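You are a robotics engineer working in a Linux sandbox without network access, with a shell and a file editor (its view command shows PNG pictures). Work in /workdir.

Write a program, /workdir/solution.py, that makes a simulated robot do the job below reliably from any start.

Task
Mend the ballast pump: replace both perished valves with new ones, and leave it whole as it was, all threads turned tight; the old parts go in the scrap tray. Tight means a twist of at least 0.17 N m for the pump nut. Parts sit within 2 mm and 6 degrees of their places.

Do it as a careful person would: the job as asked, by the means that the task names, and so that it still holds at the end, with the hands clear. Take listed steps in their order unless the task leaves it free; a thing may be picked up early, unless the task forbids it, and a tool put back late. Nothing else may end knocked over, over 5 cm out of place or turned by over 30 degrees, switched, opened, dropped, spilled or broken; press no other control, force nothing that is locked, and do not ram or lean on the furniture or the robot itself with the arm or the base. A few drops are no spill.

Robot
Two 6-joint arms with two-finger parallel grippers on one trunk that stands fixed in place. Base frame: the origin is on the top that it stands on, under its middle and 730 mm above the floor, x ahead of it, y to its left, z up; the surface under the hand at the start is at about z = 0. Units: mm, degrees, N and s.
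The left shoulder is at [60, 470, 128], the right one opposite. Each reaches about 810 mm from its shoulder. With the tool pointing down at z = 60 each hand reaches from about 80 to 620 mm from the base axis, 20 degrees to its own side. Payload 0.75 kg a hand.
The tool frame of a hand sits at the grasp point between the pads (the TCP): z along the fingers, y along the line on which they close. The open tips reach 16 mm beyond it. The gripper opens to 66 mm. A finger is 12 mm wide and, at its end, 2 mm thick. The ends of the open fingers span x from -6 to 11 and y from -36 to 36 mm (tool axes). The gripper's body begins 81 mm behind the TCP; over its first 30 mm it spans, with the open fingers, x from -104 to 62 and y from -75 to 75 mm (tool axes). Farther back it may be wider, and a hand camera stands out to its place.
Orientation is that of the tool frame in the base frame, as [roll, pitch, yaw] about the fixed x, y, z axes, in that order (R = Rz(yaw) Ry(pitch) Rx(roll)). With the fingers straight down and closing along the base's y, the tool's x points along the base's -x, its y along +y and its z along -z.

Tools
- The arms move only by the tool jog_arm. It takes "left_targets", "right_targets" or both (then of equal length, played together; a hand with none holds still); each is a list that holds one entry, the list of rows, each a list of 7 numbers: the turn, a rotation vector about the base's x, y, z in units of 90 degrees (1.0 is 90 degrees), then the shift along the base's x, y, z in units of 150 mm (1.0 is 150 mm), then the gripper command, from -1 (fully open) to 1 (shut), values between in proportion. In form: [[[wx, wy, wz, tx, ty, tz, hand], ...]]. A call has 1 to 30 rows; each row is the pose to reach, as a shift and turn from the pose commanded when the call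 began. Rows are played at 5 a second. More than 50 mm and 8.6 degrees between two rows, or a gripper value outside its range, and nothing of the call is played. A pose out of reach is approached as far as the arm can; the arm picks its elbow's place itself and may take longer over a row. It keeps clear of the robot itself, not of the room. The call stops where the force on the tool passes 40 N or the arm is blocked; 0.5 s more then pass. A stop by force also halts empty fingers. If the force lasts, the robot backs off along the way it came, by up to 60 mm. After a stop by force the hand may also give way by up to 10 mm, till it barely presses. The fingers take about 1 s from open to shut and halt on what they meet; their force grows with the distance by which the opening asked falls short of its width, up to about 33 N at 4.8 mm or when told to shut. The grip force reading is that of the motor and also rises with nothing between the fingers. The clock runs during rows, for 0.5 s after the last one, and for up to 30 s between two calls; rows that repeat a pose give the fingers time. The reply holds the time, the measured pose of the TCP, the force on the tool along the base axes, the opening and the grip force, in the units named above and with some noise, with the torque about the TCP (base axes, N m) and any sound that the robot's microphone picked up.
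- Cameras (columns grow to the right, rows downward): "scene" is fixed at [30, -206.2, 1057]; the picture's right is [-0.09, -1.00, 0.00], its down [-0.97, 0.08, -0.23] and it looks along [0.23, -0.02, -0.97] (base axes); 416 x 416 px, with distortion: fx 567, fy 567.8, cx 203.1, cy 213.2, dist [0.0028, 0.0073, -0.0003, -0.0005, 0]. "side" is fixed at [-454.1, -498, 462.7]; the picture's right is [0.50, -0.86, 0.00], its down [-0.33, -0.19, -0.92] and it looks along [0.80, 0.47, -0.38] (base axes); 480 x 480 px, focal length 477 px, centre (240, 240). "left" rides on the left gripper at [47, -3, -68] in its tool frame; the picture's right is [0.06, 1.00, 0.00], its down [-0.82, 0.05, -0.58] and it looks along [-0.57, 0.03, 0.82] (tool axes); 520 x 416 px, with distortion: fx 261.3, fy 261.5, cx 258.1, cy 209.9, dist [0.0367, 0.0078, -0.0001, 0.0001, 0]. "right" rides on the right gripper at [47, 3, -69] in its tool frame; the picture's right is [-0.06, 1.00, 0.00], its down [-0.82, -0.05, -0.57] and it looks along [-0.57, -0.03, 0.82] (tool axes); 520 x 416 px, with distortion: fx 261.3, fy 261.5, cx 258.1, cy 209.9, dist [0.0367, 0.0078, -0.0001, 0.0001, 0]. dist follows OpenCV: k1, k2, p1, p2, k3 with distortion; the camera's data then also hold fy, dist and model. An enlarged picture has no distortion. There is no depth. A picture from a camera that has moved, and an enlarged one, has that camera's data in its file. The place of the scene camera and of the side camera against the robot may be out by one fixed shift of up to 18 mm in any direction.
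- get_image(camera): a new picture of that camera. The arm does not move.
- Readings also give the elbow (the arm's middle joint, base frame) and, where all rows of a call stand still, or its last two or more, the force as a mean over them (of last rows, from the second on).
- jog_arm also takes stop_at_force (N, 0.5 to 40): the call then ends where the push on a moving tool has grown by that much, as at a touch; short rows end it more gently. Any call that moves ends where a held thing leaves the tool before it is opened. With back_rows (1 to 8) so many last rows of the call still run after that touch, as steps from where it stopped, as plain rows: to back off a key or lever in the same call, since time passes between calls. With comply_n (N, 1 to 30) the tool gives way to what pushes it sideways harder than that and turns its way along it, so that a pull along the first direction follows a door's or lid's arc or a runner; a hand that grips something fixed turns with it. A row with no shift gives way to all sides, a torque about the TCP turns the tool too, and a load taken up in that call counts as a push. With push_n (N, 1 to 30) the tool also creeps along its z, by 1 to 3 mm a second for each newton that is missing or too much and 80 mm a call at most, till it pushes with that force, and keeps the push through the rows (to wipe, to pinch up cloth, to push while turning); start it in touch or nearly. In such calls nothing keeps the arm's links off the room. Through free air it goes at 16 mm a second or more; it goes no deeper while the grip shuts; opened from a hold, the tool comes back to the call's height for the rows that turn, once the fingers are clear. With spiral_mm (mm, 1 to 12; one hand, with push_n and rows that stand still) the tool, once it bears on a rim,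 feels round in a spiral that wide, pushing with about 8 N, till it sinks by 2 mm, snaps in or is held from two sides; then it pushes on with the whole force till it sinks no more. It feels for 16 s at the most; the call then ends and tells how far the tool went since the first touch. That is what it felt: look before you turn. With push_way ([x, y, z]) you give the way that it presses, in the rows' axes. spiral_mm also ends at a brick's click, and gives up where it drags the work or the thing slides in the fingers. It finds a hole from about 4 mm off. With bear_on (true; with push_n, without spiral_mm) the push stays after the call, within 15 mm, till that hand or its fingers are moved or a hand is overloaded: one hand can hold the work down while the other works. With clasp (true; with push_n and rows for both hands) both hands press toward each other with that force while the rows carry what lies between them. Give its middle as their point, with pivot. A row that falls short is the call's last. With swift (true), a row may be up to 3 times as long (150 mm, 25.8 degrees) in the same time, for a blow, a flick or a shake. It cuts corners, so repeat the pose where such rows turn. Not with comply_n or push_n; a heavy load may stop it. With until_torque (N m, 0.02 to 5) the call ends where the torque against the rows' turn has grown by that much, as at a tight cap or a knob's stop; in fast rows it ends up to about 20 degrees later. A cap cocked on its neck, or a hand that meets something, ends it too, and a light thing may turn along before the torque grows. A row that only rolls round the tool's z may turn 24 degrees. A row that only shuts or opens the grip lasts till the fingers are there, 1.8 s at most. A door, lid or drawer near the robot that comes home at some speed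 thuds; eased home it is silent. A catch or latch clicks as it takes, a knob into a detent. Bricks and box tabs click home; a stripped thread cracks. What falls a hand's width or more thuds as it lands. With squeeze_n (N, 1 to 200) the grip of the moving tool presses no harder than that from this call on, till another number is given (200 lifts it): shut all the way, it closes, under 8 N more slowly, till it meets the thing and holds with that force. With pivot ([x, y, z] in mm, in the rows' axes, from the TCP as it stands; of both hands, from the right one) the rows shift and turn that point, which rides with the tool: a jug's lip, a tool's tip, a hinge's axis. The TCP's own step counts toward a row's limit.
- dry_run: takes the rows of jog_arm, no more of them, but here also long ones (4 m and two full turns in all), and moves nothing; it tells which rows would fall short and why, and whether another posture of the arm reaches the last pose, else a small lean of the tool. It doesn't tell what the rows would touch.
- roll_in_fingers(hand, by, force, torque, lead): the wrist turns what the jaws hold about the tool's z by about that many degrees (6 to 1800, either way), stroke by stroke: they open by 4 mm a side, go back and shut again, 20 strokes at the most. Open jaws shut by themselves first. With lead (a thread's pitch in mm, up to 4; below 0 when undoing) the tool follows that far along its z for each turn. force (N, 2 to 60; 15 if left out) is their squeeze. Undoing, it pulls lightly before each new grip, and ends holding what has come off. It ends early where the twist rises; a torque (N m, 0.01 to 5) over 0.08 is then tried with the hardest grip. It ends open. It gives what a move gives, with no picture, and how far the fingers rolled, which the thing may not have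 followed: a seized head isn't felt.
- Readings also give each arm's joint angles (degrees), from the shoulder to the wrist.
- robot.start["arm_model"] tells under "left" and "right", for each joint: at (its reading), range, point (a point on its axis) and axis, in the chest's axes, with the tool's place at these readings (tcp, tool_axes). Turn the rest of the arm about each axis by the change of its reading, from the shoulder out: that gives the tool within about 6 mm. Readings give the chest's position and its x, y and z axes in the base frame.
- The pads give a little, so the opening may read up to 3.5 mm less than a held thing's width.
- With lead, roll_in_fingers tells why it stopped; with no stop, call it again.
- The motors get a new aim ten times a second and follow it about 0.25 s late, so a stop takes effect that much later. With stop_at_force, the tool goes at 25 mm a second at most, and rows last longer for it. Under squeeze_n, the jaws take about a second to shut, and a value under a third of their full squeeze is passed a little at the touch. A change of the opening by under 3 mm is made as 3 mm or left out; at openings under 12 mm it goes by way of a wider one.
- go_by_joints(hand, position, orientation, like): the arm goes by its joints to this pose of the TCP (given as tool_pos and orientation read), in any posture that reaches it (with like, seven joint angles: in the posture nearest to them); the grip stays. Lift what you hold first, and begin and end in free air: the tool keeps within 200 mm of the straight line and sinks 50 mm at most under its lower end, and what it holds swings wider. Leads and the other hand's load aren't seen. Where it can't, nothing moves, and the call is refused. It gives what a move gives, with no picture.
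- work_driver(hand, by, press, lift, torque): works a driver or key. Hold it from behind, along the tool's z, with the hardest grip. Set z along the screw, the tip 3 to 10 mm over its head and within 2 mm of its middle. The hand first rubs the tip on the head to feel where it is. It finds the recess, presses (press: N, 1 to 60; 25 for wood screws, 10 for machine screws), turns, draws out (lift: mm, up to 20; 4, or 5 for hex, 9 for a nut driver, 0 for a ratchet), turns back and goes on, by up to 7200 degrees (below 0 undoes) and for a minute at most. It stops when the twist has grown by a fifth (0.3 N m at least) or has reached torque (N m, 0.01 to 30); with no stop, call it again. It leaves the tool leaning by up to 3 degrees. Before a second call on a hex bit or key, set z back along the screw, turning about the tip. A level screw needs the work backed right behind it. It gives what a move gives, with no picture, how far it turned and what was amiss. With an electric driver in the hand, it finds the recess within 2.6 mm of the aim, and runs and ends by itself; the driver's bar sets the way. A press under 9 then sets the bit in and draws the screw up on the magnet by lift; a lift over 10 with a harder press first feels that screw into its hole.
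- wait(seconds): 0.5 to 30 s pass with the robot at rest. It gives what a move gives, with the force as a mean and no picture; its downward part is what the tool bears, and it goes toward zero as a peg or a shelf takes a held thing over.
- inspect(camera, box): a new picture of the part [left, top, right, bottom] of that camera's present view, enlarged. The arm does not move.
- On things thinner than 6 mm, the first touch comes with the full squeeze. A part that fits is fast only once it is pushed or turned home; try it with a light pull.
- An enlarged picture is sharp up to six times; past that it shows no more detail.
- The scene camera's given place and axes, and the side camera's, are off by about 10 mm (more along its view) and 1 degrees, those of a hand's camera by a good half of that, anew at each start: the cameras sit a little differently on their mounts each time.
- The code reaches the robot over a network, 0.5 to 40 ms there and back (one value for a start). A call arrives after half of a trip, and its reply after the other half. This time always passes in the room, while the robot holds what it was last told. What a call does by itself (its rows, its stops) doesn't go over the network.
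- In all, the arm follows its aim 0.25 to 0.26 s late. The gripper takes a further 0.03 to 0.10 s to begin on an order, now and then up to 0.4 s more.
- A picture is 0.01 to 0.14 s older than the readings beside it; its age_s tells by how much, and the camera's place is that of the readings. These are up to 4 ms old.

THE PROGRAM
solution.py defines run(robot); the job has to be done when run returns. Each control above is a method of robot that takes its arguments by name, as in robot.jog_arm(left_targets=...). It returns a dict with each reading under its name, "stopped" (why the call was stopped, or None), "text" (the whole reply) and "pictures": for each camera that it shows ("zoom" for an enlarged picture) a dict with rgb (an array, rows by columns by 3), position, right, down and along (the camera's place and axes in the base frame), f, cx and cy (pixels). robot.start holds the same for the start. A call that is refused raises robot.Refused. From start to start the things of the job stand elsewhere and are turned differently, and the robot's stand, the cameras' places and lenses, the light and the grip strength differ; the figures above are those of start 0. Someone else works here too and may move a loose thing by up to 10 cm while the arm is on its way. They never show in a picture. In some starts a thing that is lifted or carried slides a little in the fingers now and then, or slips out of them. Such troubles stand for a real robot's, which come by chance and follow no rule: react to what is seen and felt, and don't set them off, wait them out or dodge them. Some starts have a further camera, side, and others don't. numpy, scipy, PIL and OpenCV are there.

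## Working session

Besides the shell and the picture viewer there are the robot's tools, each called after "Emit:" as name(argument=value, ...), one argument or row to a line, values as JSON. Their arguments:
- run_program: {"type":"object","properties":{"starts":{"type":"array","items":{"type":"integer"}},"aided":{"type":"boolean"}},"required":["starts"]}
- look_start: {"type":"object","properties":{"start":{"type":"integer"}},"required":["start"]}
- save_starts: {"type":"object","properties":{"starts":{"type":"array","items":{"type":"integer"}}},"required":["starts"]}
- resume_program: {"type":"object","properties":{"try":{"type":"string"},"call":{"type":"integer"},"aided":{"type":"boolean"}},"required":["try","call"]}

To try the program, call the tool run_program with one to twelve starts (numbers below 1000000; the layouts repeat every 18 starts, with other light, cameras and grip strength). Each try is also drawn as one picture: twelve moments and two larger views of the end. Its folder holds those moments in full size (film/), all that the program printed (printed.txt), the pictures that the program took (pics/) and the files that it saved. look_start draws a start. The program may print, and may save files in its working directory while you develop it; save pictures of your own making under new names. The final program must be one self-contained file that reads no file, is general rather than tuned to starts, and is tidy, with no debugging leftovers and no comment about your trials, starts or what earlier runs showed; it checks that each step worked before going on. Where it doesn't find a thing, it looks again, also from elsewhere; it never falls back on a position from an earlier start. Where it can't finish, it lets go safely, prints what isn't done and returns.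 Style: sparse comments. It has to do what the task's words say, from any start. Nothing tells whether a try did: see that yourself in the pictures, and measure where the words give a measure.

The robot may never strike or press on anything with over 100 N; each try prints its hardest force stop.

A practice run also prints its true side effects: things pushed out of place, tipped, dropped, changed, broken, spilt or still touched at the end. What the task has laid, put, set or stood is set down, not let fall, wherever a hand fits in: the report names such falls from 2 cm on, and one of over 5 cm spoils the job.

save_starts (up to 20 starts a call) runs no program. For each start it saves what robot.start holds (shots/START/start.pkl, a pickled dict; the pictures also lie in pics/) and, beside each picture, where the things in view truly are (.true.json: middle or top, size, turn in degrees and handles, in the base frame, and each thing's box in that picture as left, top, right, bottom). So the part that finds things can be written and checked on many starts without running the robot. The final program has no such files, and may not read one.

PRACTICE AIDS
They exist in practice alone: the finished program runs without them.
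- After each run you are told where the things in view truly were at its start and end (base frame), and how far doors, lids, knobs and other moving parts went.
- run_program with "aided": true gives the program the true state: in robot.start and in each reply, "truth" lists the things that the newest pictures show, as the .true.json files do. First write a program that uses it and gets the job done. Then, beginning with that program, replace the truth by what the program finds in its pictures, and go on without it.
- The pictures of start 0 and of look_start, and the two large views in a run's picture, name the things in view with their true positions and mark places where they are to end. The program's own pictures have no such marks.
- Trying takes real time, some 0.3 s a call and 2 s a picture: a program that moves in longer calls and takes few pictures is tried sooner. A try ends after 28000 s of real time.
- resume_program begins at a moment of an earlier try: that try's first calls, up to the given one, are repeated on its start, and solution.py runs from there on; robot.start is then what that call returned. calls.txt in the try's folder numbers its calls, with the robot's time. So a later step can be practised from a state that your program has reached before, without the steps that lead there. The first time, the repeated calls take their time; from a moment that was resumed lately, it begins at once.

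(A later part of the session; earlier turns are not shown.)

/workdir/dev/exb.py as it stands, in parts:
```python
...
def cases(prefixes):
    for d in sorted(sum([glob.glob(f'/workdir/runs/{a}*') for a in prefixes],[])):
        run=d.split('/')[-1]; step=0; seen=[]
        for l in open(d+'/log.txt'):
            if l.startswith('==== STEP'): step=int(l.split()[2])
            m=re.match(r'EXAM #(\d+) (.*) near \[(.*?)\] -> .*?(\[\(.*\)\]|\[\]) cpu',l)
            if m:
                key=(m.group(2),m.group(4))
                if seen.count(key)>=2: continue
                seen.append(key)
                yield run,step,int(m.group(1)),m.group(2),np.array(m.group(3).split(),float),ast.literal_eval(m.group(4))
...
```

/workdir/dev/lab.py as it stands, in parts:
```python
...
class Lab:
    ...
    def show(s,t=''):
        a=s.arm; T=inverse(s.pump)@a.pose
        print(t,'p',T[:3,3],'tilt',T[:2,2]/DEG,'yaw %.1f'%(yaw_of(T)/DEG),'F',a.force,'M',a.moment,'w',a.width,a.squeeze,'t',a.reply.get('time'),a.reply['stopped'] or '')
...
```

Emit:
run_program(
  starts=[144,145,146,147,148,149,150,151,152,153,154,155],
  aided=false,
)

```text
start 144: the program ran to its end; ended at 1393 s after 953 calls; force stops 0; side effects: none; picture: runs/033_start144/film.png
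truly, at the start (base frame, mm): new valve middle [366.0, -50.0, 12.0], turned 24.0 degrees; new valve middle [139.0, -50.0, 12.0], turned 115.0 degrees; valve plate middle [270.0, -100.0, 52.0], turned -90.0 degrees; pump head middle [262.0, -100.0, 70.0], turned -90.0 degrees; clamp bar middle [270.0, -100.0, 86.0], turned -90.0 degrees; pump nut middle [270.0, -55.0, 96.0], turned -90.0 degrees; pump nut middle [270.0, -145.0, 96.0], turned -90.0 degrees; scrap tray top [76.0, -256.0, 4.0], turned 120.0 degrees; large gear middle [290.0, 446.0, 38.0], turned -90.0 degrees; large gear middle [290.0, 524.0, 38.0], turned -90.0 degrees; gear holder middle [290.0, 485.0, 10.0], turned -90.0 degrees; bronze bush middle [185.0, 350.0, 8.0], turned -90.0 degrees; leaflet middle [563.0, -264.0, 133.0], turned -102.0 degrees; bearing bar middle [410.0, 290.0, 17.0], turned -90.0 degrees; bar rest middle [410.0, 310.0, 7.0], turned -90.0 degrees; scrap tray middle [76.0, -256.0, 11.0], turned -60.0 degrees
truly, at the end (base frame, mm): new valve middle [270.0, -83.0, 50.0], turned 90.0 degrees; valve plate middle [270.0, -100.0, 52.0], turned -90.0 degrees; pump head middle [261.0, -100.0, 70.0], turned -90.0 degrees; clamp bar middle [270.0, -100.0, 85.0], turned -90.0 degrees; pump nut middle [270.0, -55.0, 96.0], turned 114.0 degrees; pump nut middle [270.0, -145.0, 96.0], turned 71.0 degrees; perished valve middle [67.0, -238.0, 16.0], turned -61.0 degrees; perished valve middle [86.0, -274.0, 16.0], turned -61.0 degrees; scrap tray top [76.0, -256.0, 4.0], turned 120.0 degrees; drive joint middle [325.0, 95.0, 15.0], turned -90.0 degrees; gearbox nut middle [257.0, 95.0, 7.0], turned -90.0 degrees; large gear middle [290.0, 446.0, 38.0], turned -90.0 degrees; large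 gear middle [290.0, 524.0, 38.0], turned -90.0 degrees; gearbox nut middle [195.0, 95.0, 7.0], turned -90.0 degrees; drive joint middle [380.0, 95.0, 15.0], turned -90.0 degrees; gear holder middle [290.0, 485.0, 10.0], turned -90.0 degrees

start 145: the program ran to its end; ended at 1353 s after 891 calls; force stops 0; side effects: none; picture: runs/033_start145/film.png
truly, at the start (base frame, mm): new valve middle [330.0, -65.0, 12.0], turned 74.0 degrees; new valve middle [228.0, -6.0, 12.0], turned 23.0 degrees; valve plate middle [220.0, -100.0, 52.0], turned -90.0 degrees; pump head middle [212.0, -100.0, 70.0], turned -90.0 degrees; clamp bar middle [220.0, -100.0, 86.0], turned -90.0 degrees; pump nut middle [220.0, -55.0, 96.0], turned -90.0 degrees; pump nut middle [220.0, -145.0, 96.0], turned -90.0 degrees; scrap tray top [234.0, -320.0, 4.0], turned 149.0 degrees; large gear middle [240.0, 446.0, 38.0], turned -90.0 degrees; large gear middle [240.0, 524.0, 38.0], turned -90.0 degrees; gear holder middle [240.0, 485.0, 10.0], turned -90.0 degrees; beacon mast middle [272.0, -607.0, 31.0], turned -90.0 degrees; snorkel mast middle [272.0, -645.0, 34.0], turned -90.0 degrees; bearing bar middle [360.0, 290.0, 17.0], turned -90.0 degrees; bar rest middle [360.0, 310.0, 7.0], turned -90.0 degrees; leaflet middle [552.0, -261.0, 133.0], turned -93.0 degrees
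truly, at the end (base frame, mm): new valve middle [220.0, -117.0, 50.0], turned 92.0 degrees; new valve middle [220.0, -83.0, 50.0], turned 90.0 degrees; valve plate middle [220.0, -99.0, 52.0], turned -90.0 degrees; pump head middle [211.0, -100.0, 70.0], turned -90.0 degrees; clamp bar middle [220.0, -99.0, 85.0], turned -90.0 degrees; pump nut middle [220.0, -55.0, 96.0], turned 70.0 degrees; pump nut middle [220.0, -145.0, 96.0], turned 46.0 degrees; perished valve middle [220.0, -309.0, 16.0], turned -31.0 degrees; scrap tray top [234.0, -319.0, 4.0], turned 149.0 degrees; drive joint middle [275.0, 95.0, 15.0], turned -90.0 degrees; gearbox nut middle [207.0, 95.0, 7.0], turned -90.0 degrees; large gear middle [240.0, 446.0, 38.0], turned -90.0 degrees; large gear middle [240.0, 524.0, 38.0], turned -90.0 degrees; gearbox nut middle [145.0, 95.0, 7.0], turned -90.0 degrees; drive joint middle [330.0, 95.0, 15.0], turned -90.0 degrees; gear holder middle [240.0, 485.0, 10.0], turned -90.0 degrees

start 146: the program ran to its end; ended at 1395 s after 908 calls; force stops 0; side effects: none; picture: runs/033_start146/film.png
truly, at the start (base frame, mm): new valve middle [312.0, -7.0, 12.0], turned -90.0 degrees; new valve middle [298.0, 33.0, 12.0], turned -105.0 degrees; valve plate middle [320.0, -100.0, 52.0], turned -90.0 degrees; pump head middle [312.0, -100.0, 70.0], turned -90.0 degrees; clamp bar middle [320.0, -100.0, 86.0], turned -90.0 degrees; pump nut middle [320.0, -55.0, 96.0], turned -90.0 degrees; pump nut middle [320.0, -145.0, 96.0], turned -90.0 degrees; scrap tray top [284.0, -240.0, 4.0], turned -20.0 degrees; large gear middle [340.0, 446.0, 38.0], turned -90.0 degrees; large gear middle [340.0, 524.0, 38.0], turned -90.0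 degrees; gear holder middle [340.0, 485.0, 10.0], turned -90.0 degrees; scrap tray middle [284.0, -240.0, 11.0], turned 160.0 degrees; bronze bush middle [235.0, 350.0, 8.0], turned -90.0 degrees; bronze bush middle [235.0, 295.0, 8.0], turned -90.0 degrees; leaflet middle [555.0, -276.0, 133.0], turned -80.0 degrees; bearing bar middle [460.0, 290.0, 17.0], turned -90.0 degrees
truly, at the end (base frame, mm): new valve middle [320.0, -83.0, 50.0], turned -88.0 degrees; new valve middle [320.0, -117.0, 50.0], turned -90.0 degrees; valve plate middle [320.0, -100.0, 52.0], turned -90.0 degrees; pump head middle [312.0, -99.0, 70.0], turned -90.0 degrees; clamp bar middle [320.0, -100.0, 85.0], turned -90.0 degrees; pump nut middle [320.0, -55.0, 96.0], turned 59.0 degrees; pump nut middle [320.0, -145.0, 96.0], turned 49.0 degrees; perished valve middle [267.0, -232.0, 16.0], turned -30.0 degrees; perished valve middle [302.0, -245.0, 16.0], turned 180.0 degrees; scrap tray top [284.0, -240.0, 4.0], turned -21.0 degrees; drive joint middle [375.0, 95.0, 15.0], turned -90.0 degrees; gearbox nut middle [307.0, 95.0, 7.0], turned -90.0 degrees; large gear middle [340.0, 446.0, 38.0], turned -90.0 degrees; large gear middle [340.0, 524.0, 38.0], turned -90.0 degrees; gearbox nut middle [245.0, 95.0, 7.0], turned -90.0 degrees; drive joint middle [430.0, 95.0, 15.0], turned -90.0 degrees
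Mishap: the arm was stopped: stopped in row 7 (right hand): the held thing left the tool; the commanded pose is now the measured one

start 147: the program ran to its end; ended at 1421 s after 935 calls; force stops 0; side effects: none; picture: runs/033_start147/film.png
truly, at the start (base frame, mm): new valve middle [314.0, 11.0, 12.0], turned 38.0 degrees; new valve middle [20.0, -153.0, 12.0], turned 155.0 degrees; valve plate middle [220.0, -100.0, 52.0], turned -90.0 degrees; pump head middle [212.0, -100.0, 70.0], turned -90.0 degrees; clamp bar middle [220.0, -100.0, 86.0], turned -90.0 degrees; pump nut middle [220.0, -55.0, 96.0], turned -90.0 degrees; pump nut middle [220.0, -145.0, 96.0], turned -90.0 degrees; scrap tray top [286.0, -325.0, 4.0], turned 106.0 degrees; scrap tray middle [286.0, -325.0, 11.0], turned -74.0 degrees; leaflet middle [539.0, 320.0, 133.0], turned -90.0 degrees; large gear middle [240.0, 446.0, 38.0], turned -90.0 degrees; large gear middle [240.0, 524.0, 38.0], turned -90.0 degrees; gear holder middle [240.0, 485.0, 10.0], turned -90.0 degrees; bar rest middle [360.0, 310.0, 7.0], turned -90.0 degrees; bearing bar middle [360.0, 290.0, 17.0], turned -90.0 degrees; leaflet middle [492.0, -128.0, 133.0], turned -99.0 degrees
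truly, at the end (base frame, mm): new valve middle [220.0, -83.0, 50.0], turned -90.0 degrees; valve plate middle [220.0, -100.0, 52.0], turned -90.0 degrees; pump head middle [212.0, -99.0, 70.0], turned -90.0 degrees; clamp bar middle [220.0, -99.0, 85.0], turned -90.0 degrees; pump nut middle [220.0, -55.0, 96.0], turned 128.0 degrees; pump nut middle [220.0, -145.0, 96.0], turned 49.0 degrees; perished valve middle [292.0, -343.0, 16.0], turned -90.0 degrees; perished valve middle [280.0, -305.0, 16.0], turned -91.0 degrees; scrap tray top [286.0, -325.0, 4.0], turned 106.0 degrees; leaflet middle [539.0, 320.0, 133.0], turned -90.0 degrees; large gear middle [240.0, 446.0, 38.0], turned -90.0 degrees; large gear middle [240.0, 524.0, 38.0], turned -90.0 degrees; gear holder middle [240.0, 485.0, 10.0], turned -90.0 degrees; drive joint middle [275.0, 95.0, 15.0], turned -90.0 degrees; gearbox nut middle [207.0, 95.0, 7.0], turned -90.0 degrees; bar rest middle [360.0, 310.0, 7.0], turned -90.0 degrees

start 148: the program ran to its end; ended at 1378 s after 917 calls; force stops 0; side effects: none; picture: runs/033_start148/film.png
truly, at the start (base frame, mm): new valve middle [200.0, 1.0, 12.0], turned -15.0 degrees; new valve middle [138.0, -116.0, 12.0], turned 81.0 degrees; valve plate middle [220.0, -100.0, 52.0], turned -90.0 degrees; pump head middle [212.0, -100.0, 70.0], turned -90.0 degrees; clamp bar middle [220.0, -100.0, 86.0], turned -90.0 degrees; pump nut middle [220.0, -55.0, 96.0], turned -90.0 degrees; pump nut middle [220.0, -145.0, 96.0], turned -90.0 degrees; scrap tray top [241.0, -308.0, 4.0], turned 76.0 degrees; leaflet middle [539.0, 320.0, 133.0], turned -90.0 degrees; scrap tray middle [241.0, -308.0, 11.0], turned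 -104.0 degrees; large gear middle [240.0, 446.0, 38.0], turned -90.0 degrees; large gear middle [240.0, 524.0, 38.0], turned -90.0 degrees; gear holder middle [240.0, 485.0, 10.0], turned -90.0 degrees; bearing bar middle [360.0, 290.0, 17.0], turned -90.0 degrees; bar rest middle [360.0, 310.0, 7.0], turned -90.0 degrees; leaflet middle [509.0, -175.0, 133.0], turned -99.0 degrees
truly, at the end (base frame, mm): new valve middle [220.0, -117.0, 50.0], turned -90.0 degrees; new valve middle [220.0, -83.0, 50.0], turned 89.0 degrees; valve plate middle [220.0, -99.0, 52.0], turned -90.0 degrees; pump head middle [211.0, -100.0, 70.0], turned -90.0 degrees; clamp bar middle [220.0, -100.0, 85.0], turned -90.0 degrees; pump nut middle [220.0, -55.0, 96.0], turned 60.0 degrees; pump nut middle [220.0, -145.0, 96.0], turned 29.0 degrees; perished valve middle [237.0, -326.0, 16.0], turned -92.0 degrees; perished valve middle [246.0, -288.0, 16.0], turned -122.0 degrees; scrap tray top [242.0, -307.0, 4.0], turned 76.0 degrees; leaflet middle [539.0, 320.0, 133.0], turned -90.0 degrees; drive joint middle [275.0, 95.0, 15.0], turned -90.0 degrees; gearbox nut middle [207.0, 95.0, 7.0], turned -90.0 degrees; gearbox nut middle [145.0, 95.0, 7.0], turned -90.0 degrees; large gear middle [240.0, 446.0, 38.0], turned -90.0 degrees; drive joint middle [330.0, 95.0, 15.0], turned -90.0 degrees

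start 149: the program ran to its end; ended at 1428 s after 948 calls; force stops 0; side effects: none; picture: runs/033_start149/film.png
truly, at the start (base frame, mm): new valve middle [252.0, 28.0, 12.0], turned 114.0 degrees; new valve middle [183.0, -264.0, 12.0], turned 17.0 degrees; valve plate middle [220.0, -100.0, 52.0], turned -90.0 degrees; pump head middle [211.0, -100.0, 70.0], turned -90.0 degrees; clamp bar middle [220.0, -100.0, 86.0], turned -90.0 degrees; pump nut middle [220.0, -55.0, 96.0], turned -90.0 degrees; pump nut middle [220.0, -145.0, 96.0], turned -90.0 degrees; scrap tray top [300.0, -314.0, 4.0], turned -142.0 degrees; leaflet middle [539.0, 320.0, 133.0], turned -90.0 degrees; large gear middle [240.0, 446.0, 38.0], turned -90.0 degrees; scrap tray middle [300.0, -314.0, 11.0], turned 38.0 degrees; large gear middle [240.0, 524.0, 38.0], turned -90.0 degrees; gear holder middle [240.0, 485.0, 10.0], turned -90.0 degrees; leaflet middle [492.0, -213.0, 133.0], turned -88.0 degrees; bar rest middle [360.0, 310.0, 7.0], turned -90.0 degrees; bearing bar middle [360.0, 290.0, 17.0], turned -90.0 degrees
truly, at the end (base frame, mm): new valve middle [220.0, -83.0, 50.0], turned 89.0 degrees; valve plate middle [220.0, -100.0, 52.0], turned -90.0 degrees; pump head middle [212.0, -100.0, 70.0], turned -90.0 degrees; clamp bar middle [220.0, -99.0, 85.0], turned -90.0 degrees; pump nut middle [220.0, -55.0, 96.0], turned 53.0 degrees; pump nut middle [220.0, -145.0, 96.0], turned 14.0 degrees; scrap tray top [300.0, -314.0, 4.0], turned -142.0 degrees; leaflet middle [539.0, 320.0, 133.0], turned -90.0 degrees; large gear middle [240.0, 446.0, 38.0], turned -90.0 degrees; large gear middle [240.0, 524.0, 38.0], turned -90.0 degrees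; gear holder middle [240.0, 485.0, 10.0], turned -90.0 degrees; drive joint middle [275.0, 95.0, 15.0], turned -90.0 degrees; gearbox nut middle [207.0, 95.0, 7.0], turned -90.0 degrees; bar rest middle [360.0, 310.0, 7.0], turned -90.0 degrees; bearing bar middle [360.0, 290.0, 17.0], turned -90.0 degrees; gearbox nut middle [145.0, 95.0, 7.0], turned -90.0 degrees

start 150: the program ran to its end; ended at 1487 s after 1027 calls; force stops 0; side effects: none; picture: runs/033_start150/film.png
truly, at the start (base frame, mm): new valve middle [234.0, 8.0, 12.0], turned -130.0 degrees; new valve middle [171.0, -154.0, 12.0], turned -55.0 degrees; valve plate middle [270.0, -100.0, 52.0], turned -90.0 degrees; pump head middle [262.0, -100.0, 70.0], turned -90.0 degrees; clamp bar middle [270.0, -100.0, 86.0], turned -90.0 degrees; pump nut middle [270.0, -55.0, 96.0], turned -90.0 degrees; pump nut middle [270.0, -145.0, 96.0], turned -90.0 degrees; scrap tray top [215.0, -248.0, 4.0], turned 112.0 degrees; large gear middle [290.0, 446.0, 38.0], turned -90.0 degrees; large gear middle [290.0, 524.0, 38.0], turned -90.0 degrees; gear holder middle [290.0, 485.0, 10.0], turned -90.0 degrees; scrap tray middle [215.0, -248.0, 11.0], turned -68.0 degrees; bronze bush middle [185.0, 350.0, 8.0], turned -90.0 degrees; bearing bar middle [410.0, 290.0, 17.0], turned -90.0 degrees; bar rest middle [410.0, 310.0, 7.0], turned -90.0 degrees; leaflet middle [574.0, -219.0, 133.0], turned -99.0 degrees
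truly, at the end (base frame, mm): new valve middle [270.0, -117.0, 50.0], turned -91.0 degrees; new valve middle [270.0, -83.0, 50.0], turned -91.0 degrees; valve plate middle [270.0, -99.0, 52.0], turned -90.0 degrees; pump head middle [261.0, -100.0, 70.0], turned -90.0 degrees; clamp bar middle [270.0, -100.0, 85.0], turned -90.0 degrees; pump nut middle [270.0, -55.0, 96.0], turned 53.0 degrees; pump nut middle [270.0, -145.0, 96.0], turned 71.0 degrees; perished valve middle [208.0, -229.0, 16.0], turned -59.0 degrees; perished valve middle [223.0, -266.0, 16.0], turned -90.0 degrees; scrap tray top [216.0, -248.0, 4.0], turned 112.0 degrees; drive joint middle [325.0, 95.0, 15.0], turned -90.0 degrees; gearbox nut middle [257.0, 95.0, 7.0], turned -90.0 degrees; large gear middle [290.0, 446.0, 38.0], turned -90.0 degrees; large gear middle [290.0, 524.0, 38.0], turned -90.0 degrees; gearbox nut middle [195.0, 95.0, 7.0], turned -90.0 degrees; drive joint middle [380.0, 95.0, 15.0], turned -90.0 degrees

start 151: the program ran to its end; ended at 1450 s after 998 calls; force stops 0; side effects: none; picture: runs/033_start151/film.png
truly, at the start (base frame, mm): new valve middle [240.0, -121.0, 12.0], turned 95.0 degrees; new valve middle [215.0, -300.0, 12.0], turned 86.0 degrees; valve plate middle [320.0, -100.0, 52.0], turned -90.0 degrees; pump head middle [311.0, -100.0, 70.0], turned -90.0 degrees; clamp bar middle [320.0, -100.0, 86.0], turned -90.0 degrees; pump nut middle [320.0, -55.0, 96.0], turned -90.0 degrees; pump nut middle [320.0, -145.0, 96.0], turned -90.0 degrees; scrap tray top [403.0, -303.0, 4.0], turned 110.0 degrees; gearbox nut middle [307.0, 95.0, 7.0], turned -90.0 degrees; gearbox nut middle [245.0, 95.0, 7.0], turned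 -90.0 degrees; drive joint middle [375.0, 95.0, 15.0], turned -90.0 degrees; drive joint middle [430.0, 95.0, 15.0], turned -90.0 degrees; bronze bush middle [235.0, 185.0, 8.0], turned -90.0 degrees; scrap tray middle [403.0, -303.0, 11.0], turned -70.0 degrees; bronze bush middle [235.0, 240.0, 8.0], turned -90.0 degrees; bronze bush middle [235.0, 295.0, 8.0], turned -90.0 degrees
truly, at the end (base frame, mm): new valve middle [320.0, -83.0, 50.0], turned 89.0 degrees; new valve middle [320.0, -117.0, 50.0], turned 88.0 degrees; valve plate middle [320.0, -100.0, 52.0], turned -90.0 degrees; pump head middle [311.0, -99.0, 70.0], turned -90.0 degrees; clamp bar middle [320.0, -100.0, 85.0], turned -90.0 degrees; pump nut middle [320.0, -55.0, 96.0], turned 24.0 degrees; pump nut middle [320.0, -145.0, 96.0], turned 29.0 degrees; perished valve middle [411.0, -321.0, 16.0], turned -51.0 degrees; perished valve middle [397.0, -283.0, 16.0], turned -91.0 degrees; scrap tray top [403.0, -303.0, 4.0], turned 110.0 degrees; drive joint middle [375.0, 95.0, 15.0], turned -90.0 degrees; gearbox nut middle [307.0, 95.0, 7.0], turned -90.0 degrees; gearbox nut middle [245.0, 95.0, 7.0], turned -90.0 degrees; drive joint middle [430.0, 95.0, 15.0], turned -90.0 degrees; bronze bush middle [235.0, 295.0, 8.0], turned -90.0 degrees; bronze bush middle [235.0, 185.0, 8.0], turned -90.0 degrees

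start 152: the program ran to its end; ended at 1738 s after 1212 calls; force stops 0; side effects: none; picture: runs/033_start152/film.png
truly, at the start (base frame, mm): new valve middle [144.0, -72.0, 12.0], turned 166.0 degrees; new valve middle [101.0, -138.0, 12.0], turned 94.0 degrees; valve plate middle [220.0, -100.0, 52.0], turned -90.0 degrees; pump head middle [211.0, -100.0, 70.0], turned -90.0 degrees; clamp bar middle [220.0, -100.0, 86.0], turned -90.0 degrees; pump nut middle [220.0, -55.0, 96.0], turned -90.0 degrees; pump nut middle [220.0, -145.0, 96.0], turned -90.0 degrees; scrap tray top [275.0, -347.0, 4.0], turned 165.0 degrees; large gear middle [240.0, 446.0, 38.0], turned -90.0 degrees; large gear middle [240.0, 524.0, 38.0], turned -90.0 degrees; leaflet middle [479.0, -251.0, 133.0], turned -85.0 degrees; gear holder middle [240.0, 485.0, 10.0], turned -90.0 degrees; scrap tray middle [275.0, -347.0, 11.0], turned -15.0 degrees; bearing bar middle [360.0, 290.0, 17.0], turned -90.0 degrees; bar rest middle [360.0, 310.0, 7.0], turned -90.0 degrees; beacon mast middle [272.0, -607.0, 31.0], turned -90.0 degrees
truly, at the end (base frame, mm): new valve middle [220.0, -83.0, 50.0], turned -89.0 degrees; valve plate middle [220.0, -99.0, 52.0], turned -90.0 degrees; pump head middle [211.0, -100.0, 70.0], turned -90.0 degrees; clamp bar middle [220.0, -100.0, 85.0], turned -90.0 degrees; pump nut middle [220.0, -55.0, 96.0], turned 127.0 degrees; pump nut middle [220.0, -145.0, 96.0], turned -54.0 degrees; perished valve middle [295.0, -351.0, 16.0], turned -30.0 degrees; perished valve middle [256.0, -339.0, 16.0], turned 148.0 degrees; scrap tray top [275.0, -347.0, 4.0], turned 165.0 degrees; drive joint middle [275.0, 95.0, 15.0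], turned -90.0 degrees; gearbox nut middle [207.0, 95.0, 7.0], turned -90.0 degrees; large gear middle [240.0, 446.0, 38.0], turned -90.0 degrees; large gear middle [240.0, 524.0, 38.0], turned -90.0 degrees; gearbox nut middle [145.0, 95.0, 7.0], turned -90.0 degrees; drive joint middle [330.0, 95.0, 15.0], turned -90.0 degrees; gear holder middle [240.0, 485.0, 10.0], turned -90.0 degrees
Mishap: the nut does not sit right

start 153: the program ran to its end; ended at 1360 s after 919 calls; force stops 0; side effects: none; picture: runs/033_start153/film.png
truly, at the start (base frame, mm): new valve middle [192.0, -11.0, 12.0], turned -16.0 degrees; new valve middle [209.0, -135.0, 12.0], turned 152.0 degrees; valve plate middle [270.0, -150.0, 52.0], turned -90.0 degrees; pump head middle [261.0, -150.0, 70.0], turned -90.0 degrees; clamp bar middle [270.0, -150.0, 86.0], turned -90.0 degrees; pump nut middle [270.0, -105.0, 96.0], turned -90.0 degrees; pump nut middle [270.0, -195.0, 96.0], turned -90.0 degrees; scrap tray top [117.0, -156.0, 4.0], turned 99.0 degrees; large gear middle [290.0, 474.0, 38.0], turned -90.0 degrees; leaflet middle [475.0, -247.0, 133.0], turned -101.0 degrees; gear holder middle [290.0, 435.0, 10.0], turned -90.0 degrees; leaflet middle [589.0, 270.0, 133.0], turned -90.0 degrees; bar rest middle [410.0, 260.0, 7.0], turned -90.0 degrees; bearing bar middle [410.0, 240.0, 17.0], turned -90.0 degrees; beacon mast middle [322.0, -657.0, 31.0], turned -90.0 degrees; snorkel mast middle [322.0, -695.0, 34.0], turned -90.0 degrees
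truly, at the end (base frame, mm): new valve middle [270.0, -167.0, 50.0], turned 91.0 degrees; new valve middle [270.0, -133.0, 50.0], turned -91.0 degrees; valve plate middle [270.0, -150.0, 52.0], turned -90.0 degrees; pump head middle [261.0, -150.0, 70.0], turned -90.0 degrees; clamp bar middle [270.0, -150.0, 85.0], turned -90.0 degrees; pump nut middle [270.0, -105.0, 96.0], turned 54.0 degrees; pump nut middle [270.0, -195.0, 96.0], turned 66.0 degrees; perished valve middle [113.0, -136.0, 16.0], turned -61.0 degrees; perished valve middle [118.0, -175.0, 16.0], turned -62.0 degrees; scrap tray top [117.0, -156.0, 4.0], turned 99.0 degrees; large gear middle [290.0, 474.0, 38.0], turned -90.0 degrees; gear holder middle [290.0, 435.0, 10.0], turned -90.0 degrees; drive joint middle [325.0, 45.0, 15.0], turned -90.0 degrees; gearbox nut middle [257.0, 45.0, 7.0], turned -90.0 degrees; leaflet middle [475.0, -247.0, 133.0], turned -101.0 degrees; scrap tray middle [117.0, -156.0, 11.0], turned -81.0 degrees

start 154: the program ran to its end; ended at 1494 s after 1039 calls; force stops 0; side effects: none; picture: runs/033_start154/film.png
truly, at the start (base frame, mm): new valve middle [111.0, -211.0, 12.0], turned 58.0 degrees; new valve middle [376.0, 23.0, 12.0], turned -164.0 degrees; valve plate middle [320.0, -100.0, 52.0], turned -90.0 degrees; pump head middle [311.0, -100.0, 70.0], turned -90.0 degrees; clamp bar middle [320.0, -100.0, 86.0], turned -90.0 degrees; pump nut middle [320.0, -55.0, 96.0], turned -90.0 degrees; pump nut middle [320.0, -145.0, 96.0], turned -90.0 degrees; scrap tray top [324.0, -249.0, 4.0], turned 176.0 degrees; large gear middle [340.0, 446.0, 38.0], turned -90.0 degrees; large gear middle [340.0, 524.0, 38.0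], turned -90.0 degrees; gear holder middle [340.0, 485.0, 10.0], turned -90.0 degrees; scrap tray middle [324.0, -249.0, 11.0], turned -4.0 degrees; bar rest middle [460.0, 310.0, 7.0], turned -90.0 degrees; bearing bar middle [460.0, 290.0, 17.0], turned -90.0 degrees; leaflet middle [519.0, -206.0, 133.0], turned -93.0 degrees; bronze bush middle [235.0, 350.0, 8.0], turned -90.0 degrees
truly, at the end (base frame, mm): new valve middle [320.0, -83.0, 50.0], turned 90.0 degrees; valve plate middle [320.0, -100.0, 52.0], turned -90.0 degrees; pump head middle [311.0, -100.0, 70.0], turned -90.0 degrees; clamp bar middle [320.0, -101.0, 85.0], turned -90.0 degrees; pump nut middle [320.0, -55.0, 96.0], turned 54.0 degrees; pump nut middle [320.0, -145.0, 96.0], turned 50.0 degrees; perished valve middle [345.0, -250.0, 16.0], turned 1.0 degrees; perished valve middle [302.0, -247.0, 16.0], turned -180.0 degrees; scrap tray top [324.0, -249.0, 4.0], turned 176.0 degrees; large gear middle [340.0, 446.0, 38.0], turned -90.0 degrees; large gear middle [340.0, 524.0, 38.0], turned -90.0 degrees; gear holder middle [340.0, 485.0, 10.0], turned -90.0 degrees; drive joint middle [375.0, 95.0, 15.0], turned -90.0 degrees; gearbox nut middle [307.0, 95.0, 7.0], turned -90.0 degrees; bar rest middle [460.0, 310.0, 7.0], turned -90.0 degrees; bearing bar middle [460.0, 290.0, 17.0], turned -90.0 degrees

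start 155: the program ran to its end; ended at 1354 s after 894 calls; force stops 0; side effects: none; picture: runs/033_start155/film.png
truly, at the start (base frame, mm): new valve middle [131.0, -236.0, 12.0], turned 31.0 degrees; new valve middle [-10.0, -136.0, 12.0], turned -104.0 degrees; valve plate middle [220.0, -100.0, 52.0], turned -90.0 degrees; pump head middle [212.0, -100.0, 70.0], turned -90.0 degrees; clamp bar middle [220.0, -100.0, 86.0], turned -90.0 degrees; pump nut middle [220.0, -55.0, 96.0], turned -90.0 degrees; pump nut middle [220.0, -145.0, 96.0], turned -90.0 degrees; scrap tray top [238.0, -293.0, 4.0], turned 97.0 degrees; large gear middle [240.0, 446.0, 38.0], turned -90.0 degrees; large gear middle [240.0, 524.0, 38.0], turned -90.0 degrees; gear holder middle [240.0, 485.0, 10.0], turned -90.0 degrees; scrap tray middle [238.0, -293.0, 11.0], turned -83.0 degrees; beacon mast middle [272.0, -607.0, 31.0], turned -90.0 degrees; bearing bar middle [360.0, 290.0, 17.0], turned -90.0 degrees; bar rest middle [360.0, 310.0, 7.0], turned -90.0 degrees; leaflet middle [539.0, 320.0, 133.0], turned -90.0 degrees
truly, at the end (base frame, mm): new valve middle [220.0, -117.0, 50.0], turned 90.0 degrees; new valve middle [220.0, -83.0, 50.0], turned -90.0 degrees; valve plate middle [220.0, -100.0, 52.0], turned -90.0 degrees; pump head middle [211.0, -100.0, 70.0], turned -90.0 degrees; clamp bar middle [220.0, -99.0, 85.0], turned -90.0 degrees; pump nut middle [220.0, -55.0, 96.0], turned 63.0 degrees; pump nut middle [220.0, -145.0, 96.0], turned 56.0 degrees; perished valve middle [241.0, -312.0, 16.0], turned -90.0 degrees; perished valve middle [237.0, -273.0, 16.0], turned -115.0 degrees; scrap tray top [239.0, -293.0, 4.0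], turned 97.0 degrees; drive joint middle [275.0, 95.0, 15.0], turned -90.0 degrees; gearbox nut middle [207.0, 95.0, 7.0], turned -90.0 degrees; large gear middle [240.0, 446.0, 38.0], turned -90.0 degrees; large gear middle [240.0, 524.0, 38.0], turned -90.0 degrees; gearbox nut middle [145.0, 95.0, 7.0], turned -90.0 degrees; drive joint middle [330.0, 95.0, 15.0], turned -90.0 degrees
```

```bash
cd /workdir; ls runs/033_start152 runs/033_start152/film; ls runs/033_start152/pics | wc -l; ls runs/033_start152/pics | tail -8; head -3 runs/033_start152/calls.txt; cat runs/033_start152/printed.txt
```

```text
runs/033_start152:
calls.txt
film
film.png
pics
printed.txt
solution.py

runs/033_start152/film:
00_0s.png
01_66s.png
02_116s.png
03_170s.png
04_264s.png
05_414s.png
06_630s.png
07_819s.png
08_1009s.png
09_1178s.png
10_1449s.png
11_1738s.png
210
746_zoom.json
746_zoom.png
748_right.json
748_right.png
749_zoom.json
749_zoom.png
752_right.json
752_right.png
1 0.8 s go_by_joints
2 0.8 s get_image
3 2.7 s jog_arm
Mishap: the nut does not sit right
```

View /workdir/runs/033_start149/film.png

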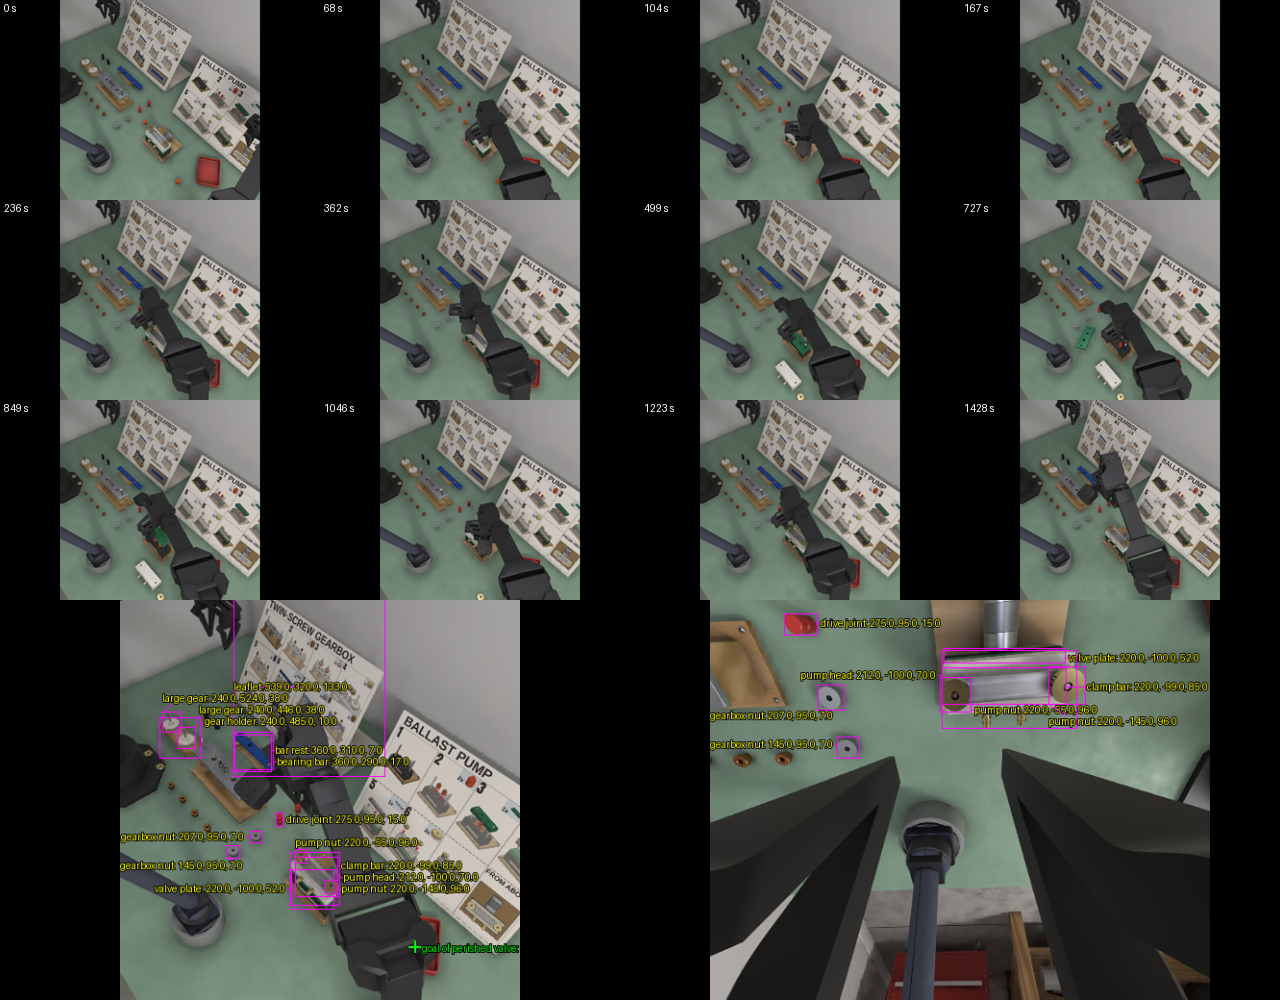

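```bash
cd /workdir && cat > dev/verify.py <<'E'
"""python3 dev/verify.py 033 : per try, the tray after scrapping, the valves before covering, the nuts at the end -> /tmp/verify.png"""
import sys,glob,os,re,cv2,numpy as np
rows=[]
for run in sorted(sum([glob.glob(f'/workdir/runs/{a}*') for a in sys.argv[1:]],[])):
    P=sorted((int(re.match(r'\d+',os.path.basename(p)).group()),p) for p in glob.glob(run+'/pics/*.png'))
    R=[(k,p) for k,p in P if 'right' in p]; Z=[(k,p) for k,p in P if 'zoom' in p]
    def red(p):
        im=cv2.imread(p).astype(int); b,g,r=im[...,0],im[...,1],im[...,2]; return ((r>1.7*g)&(r>70)&(b>0.75*g))
    def orange(p):
        im=cv2.imread(p).astype(int); b,g,r=im[...,0],im[...,1],im[...,2]; return ((r>1.7*g)&(r>110)&(b<0.7*g))
    zo=[k for k,p in Z if orange(p).mean()>0.02]
    areas=[(k,p,red(p)[:300,100:420].sum()) for k,p in R if k<zo[0]]; top=max(a for _,_,a in areas)
    tray=[(k,p) for k,p,a in areas if a>0.45*top][-1]
    valves=[(k,p) for k,p in R if k<zo[-1]][-1]
    ims=[]
    for (k,p),box in ((tray,(100,0,420,256)),(valves,(100,0,420,256)),(R[-1],(100,0,420,256))):
        im=cv2.imread(p)[box[1]:box[3],box[0]:box[2]]; im=cv2.resize(im,(250,200),interpolation=cv2.INTER_AREA); cv2.putText(im,f'{run.split("start")[-1]}#{k}',(3,14),0,0.45,(0,255,255),1); ims.append(im)
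    rows.append(np.hstack(ims))
if len(rows)%2: rows.append(rows[0]*0)
cv2.imwrite('/tmp/verify.png',np.vstack([np.hstack(rows[i:i+2]) for i in range(0,len(rows),2)]))
E
python3 dev/verify.py 033
```

```text
(no output)
```

View /tmp/verify.png

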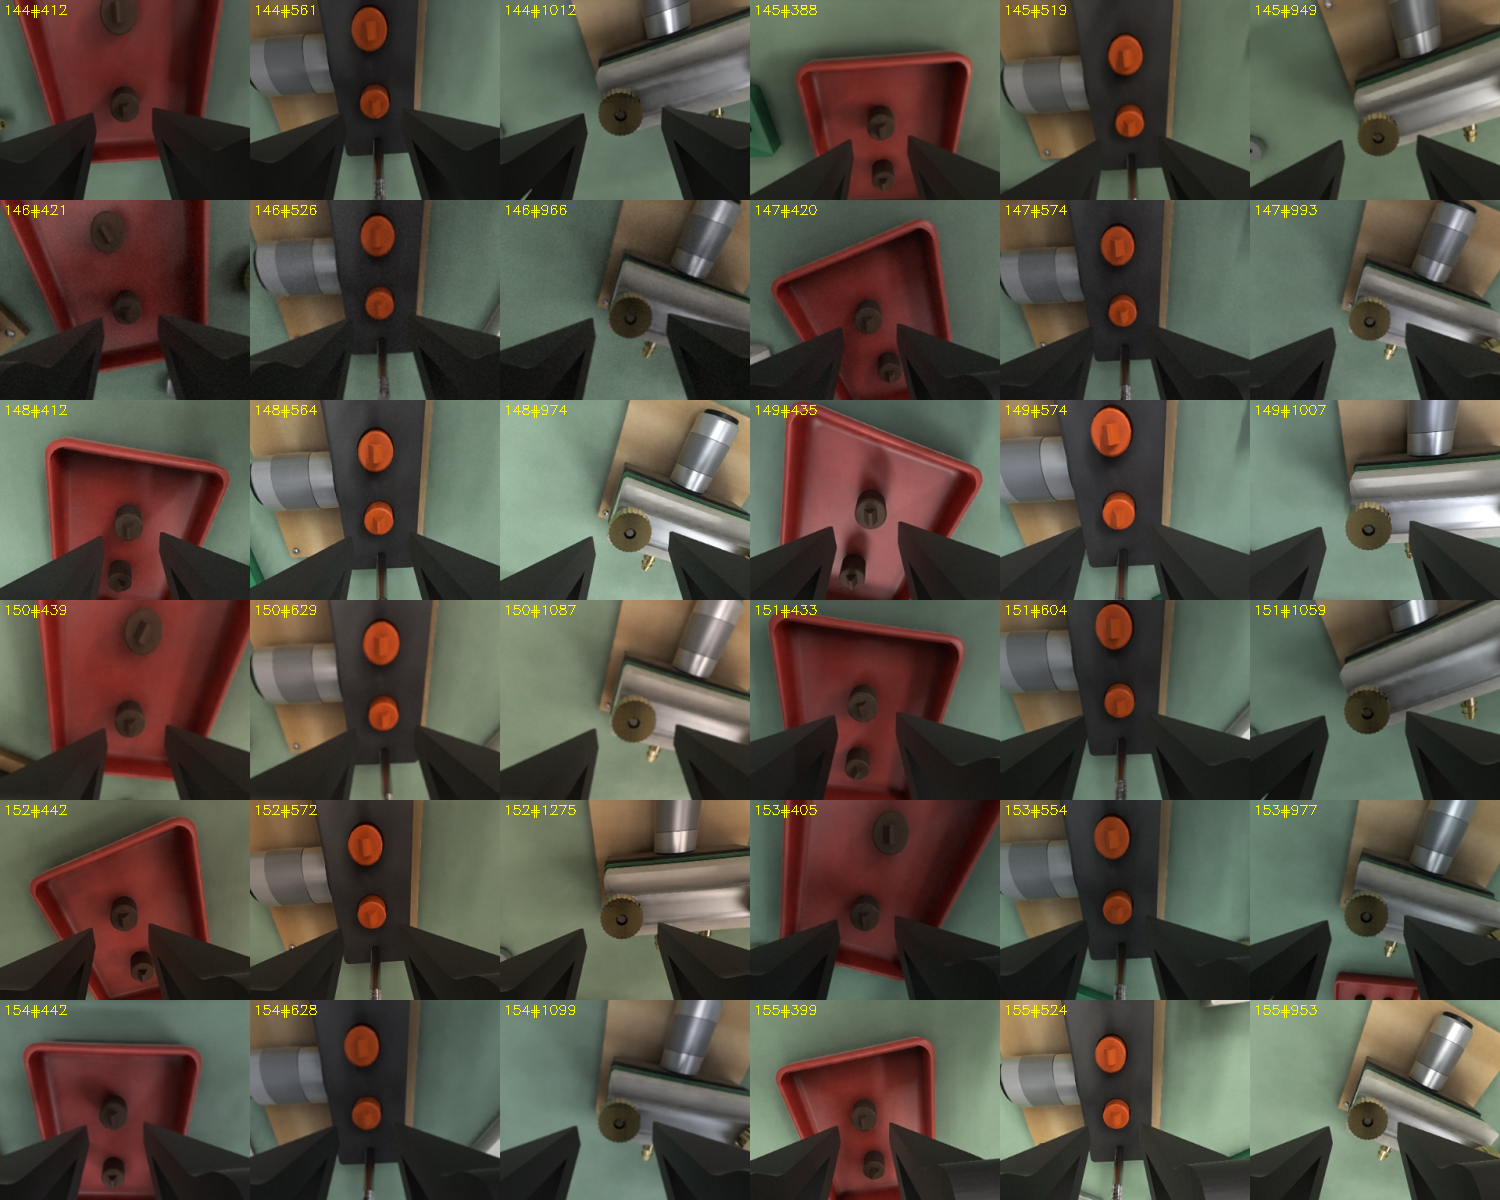

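```bash
cd /workdir && ls runs/033_start152/pics/*.png | xargs -n1 basename | sort -n | tail -34 | tr '\n' ' '; echo; grep -n "go_by_joints" runs/033_start146/calls.txt runs/033_start152/calls.txt;  ls runs/033_start146/pics/*.png | xargs -n1 basename | sort -n | sed 's/_right.png//' | tr '\n' ' '
```

```text
577_right.png 581_right.png 597_right.png 628_right.png 632_right.png 637_right.png 647_right.png 671_right.png 675_right.png 677_right.png 687_right.png 705_right.png 709_right.png 712_right.png 724_right.png 734_right.png 739_right.png 740_zoom.png 742_right.png 743_zoom.png 745_right.png 746_zoom.png 748_right.png 749_zoom.png 752_right.png 1067_right.png 1070_right.png 1084_right.png 1095_right.png 1096_right.png 1203_right.png 1235_right.png 1239_right.png 1275_right.png 
runs/033_start146/calls.txt:1:1 0.8 s go_by_joints
runs/033_start146/calls.txt:239:239 421.1 s go_by_joints
runs/033_start152/calls.txt:1:1 0.8 s go_by_joints
000_left.png 000 000_scene.png 000_side.png 002_scene.png 004 006 009 011 013 016 018 020 023 025 028 030 033 036 122 133 137 140 208 218 221 223 226 244 254 257 260 263 282 284 286 288 291 293 295 310 323 326 329 332 347 358 362 365 377 379 390 395 397 407 409 421 425 431 442 457 468 469 470_zoom.png 483 484_zoom.png 488 490 501 510 512 513_zoom.png 526 527_zoom.png 531 533 543 568 572 574 587 607 611 614 624 635 639 641 652 669 671 769 771 786 801 803 885 944 948 966 
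```

```bash
cd /workdir && cat > dev/pics.py <<'E'
import sys,glob,cv2,numpy as np
run=sys.argv[1]; ims=[]
for a in sys.argv[2:]:
    p=glob.glob(f'/workdir/runs/{run}/pics/{int(a):03d}_*.png')[0]; im=cv2.resize(cv2.imread(p),(400,320),interpolation=cv2.INTER_AREA); cv2.putText(im,a,(5,22),0,0.7,(0,255,255),2); ims.append(im)
n=min(4,len(ims))
while len(ims)%n: ims.append(ims[0]*0)
cv2.imwrite('/tmp/show.png',np.vstack([np.hstack(ims[i:i+n]) for i in range(0,len(ims),n)]))
E
python3 dev/pics.py 033_start146 223 226 244 254 257 260 263 282 && cp /tmp/show.png /tmp/show2.png; python3 dev/pics.py 033_start152 724 734 740 743 746 749 752 1067 1095 1096 1235 1275
```

```text
(no output)
```

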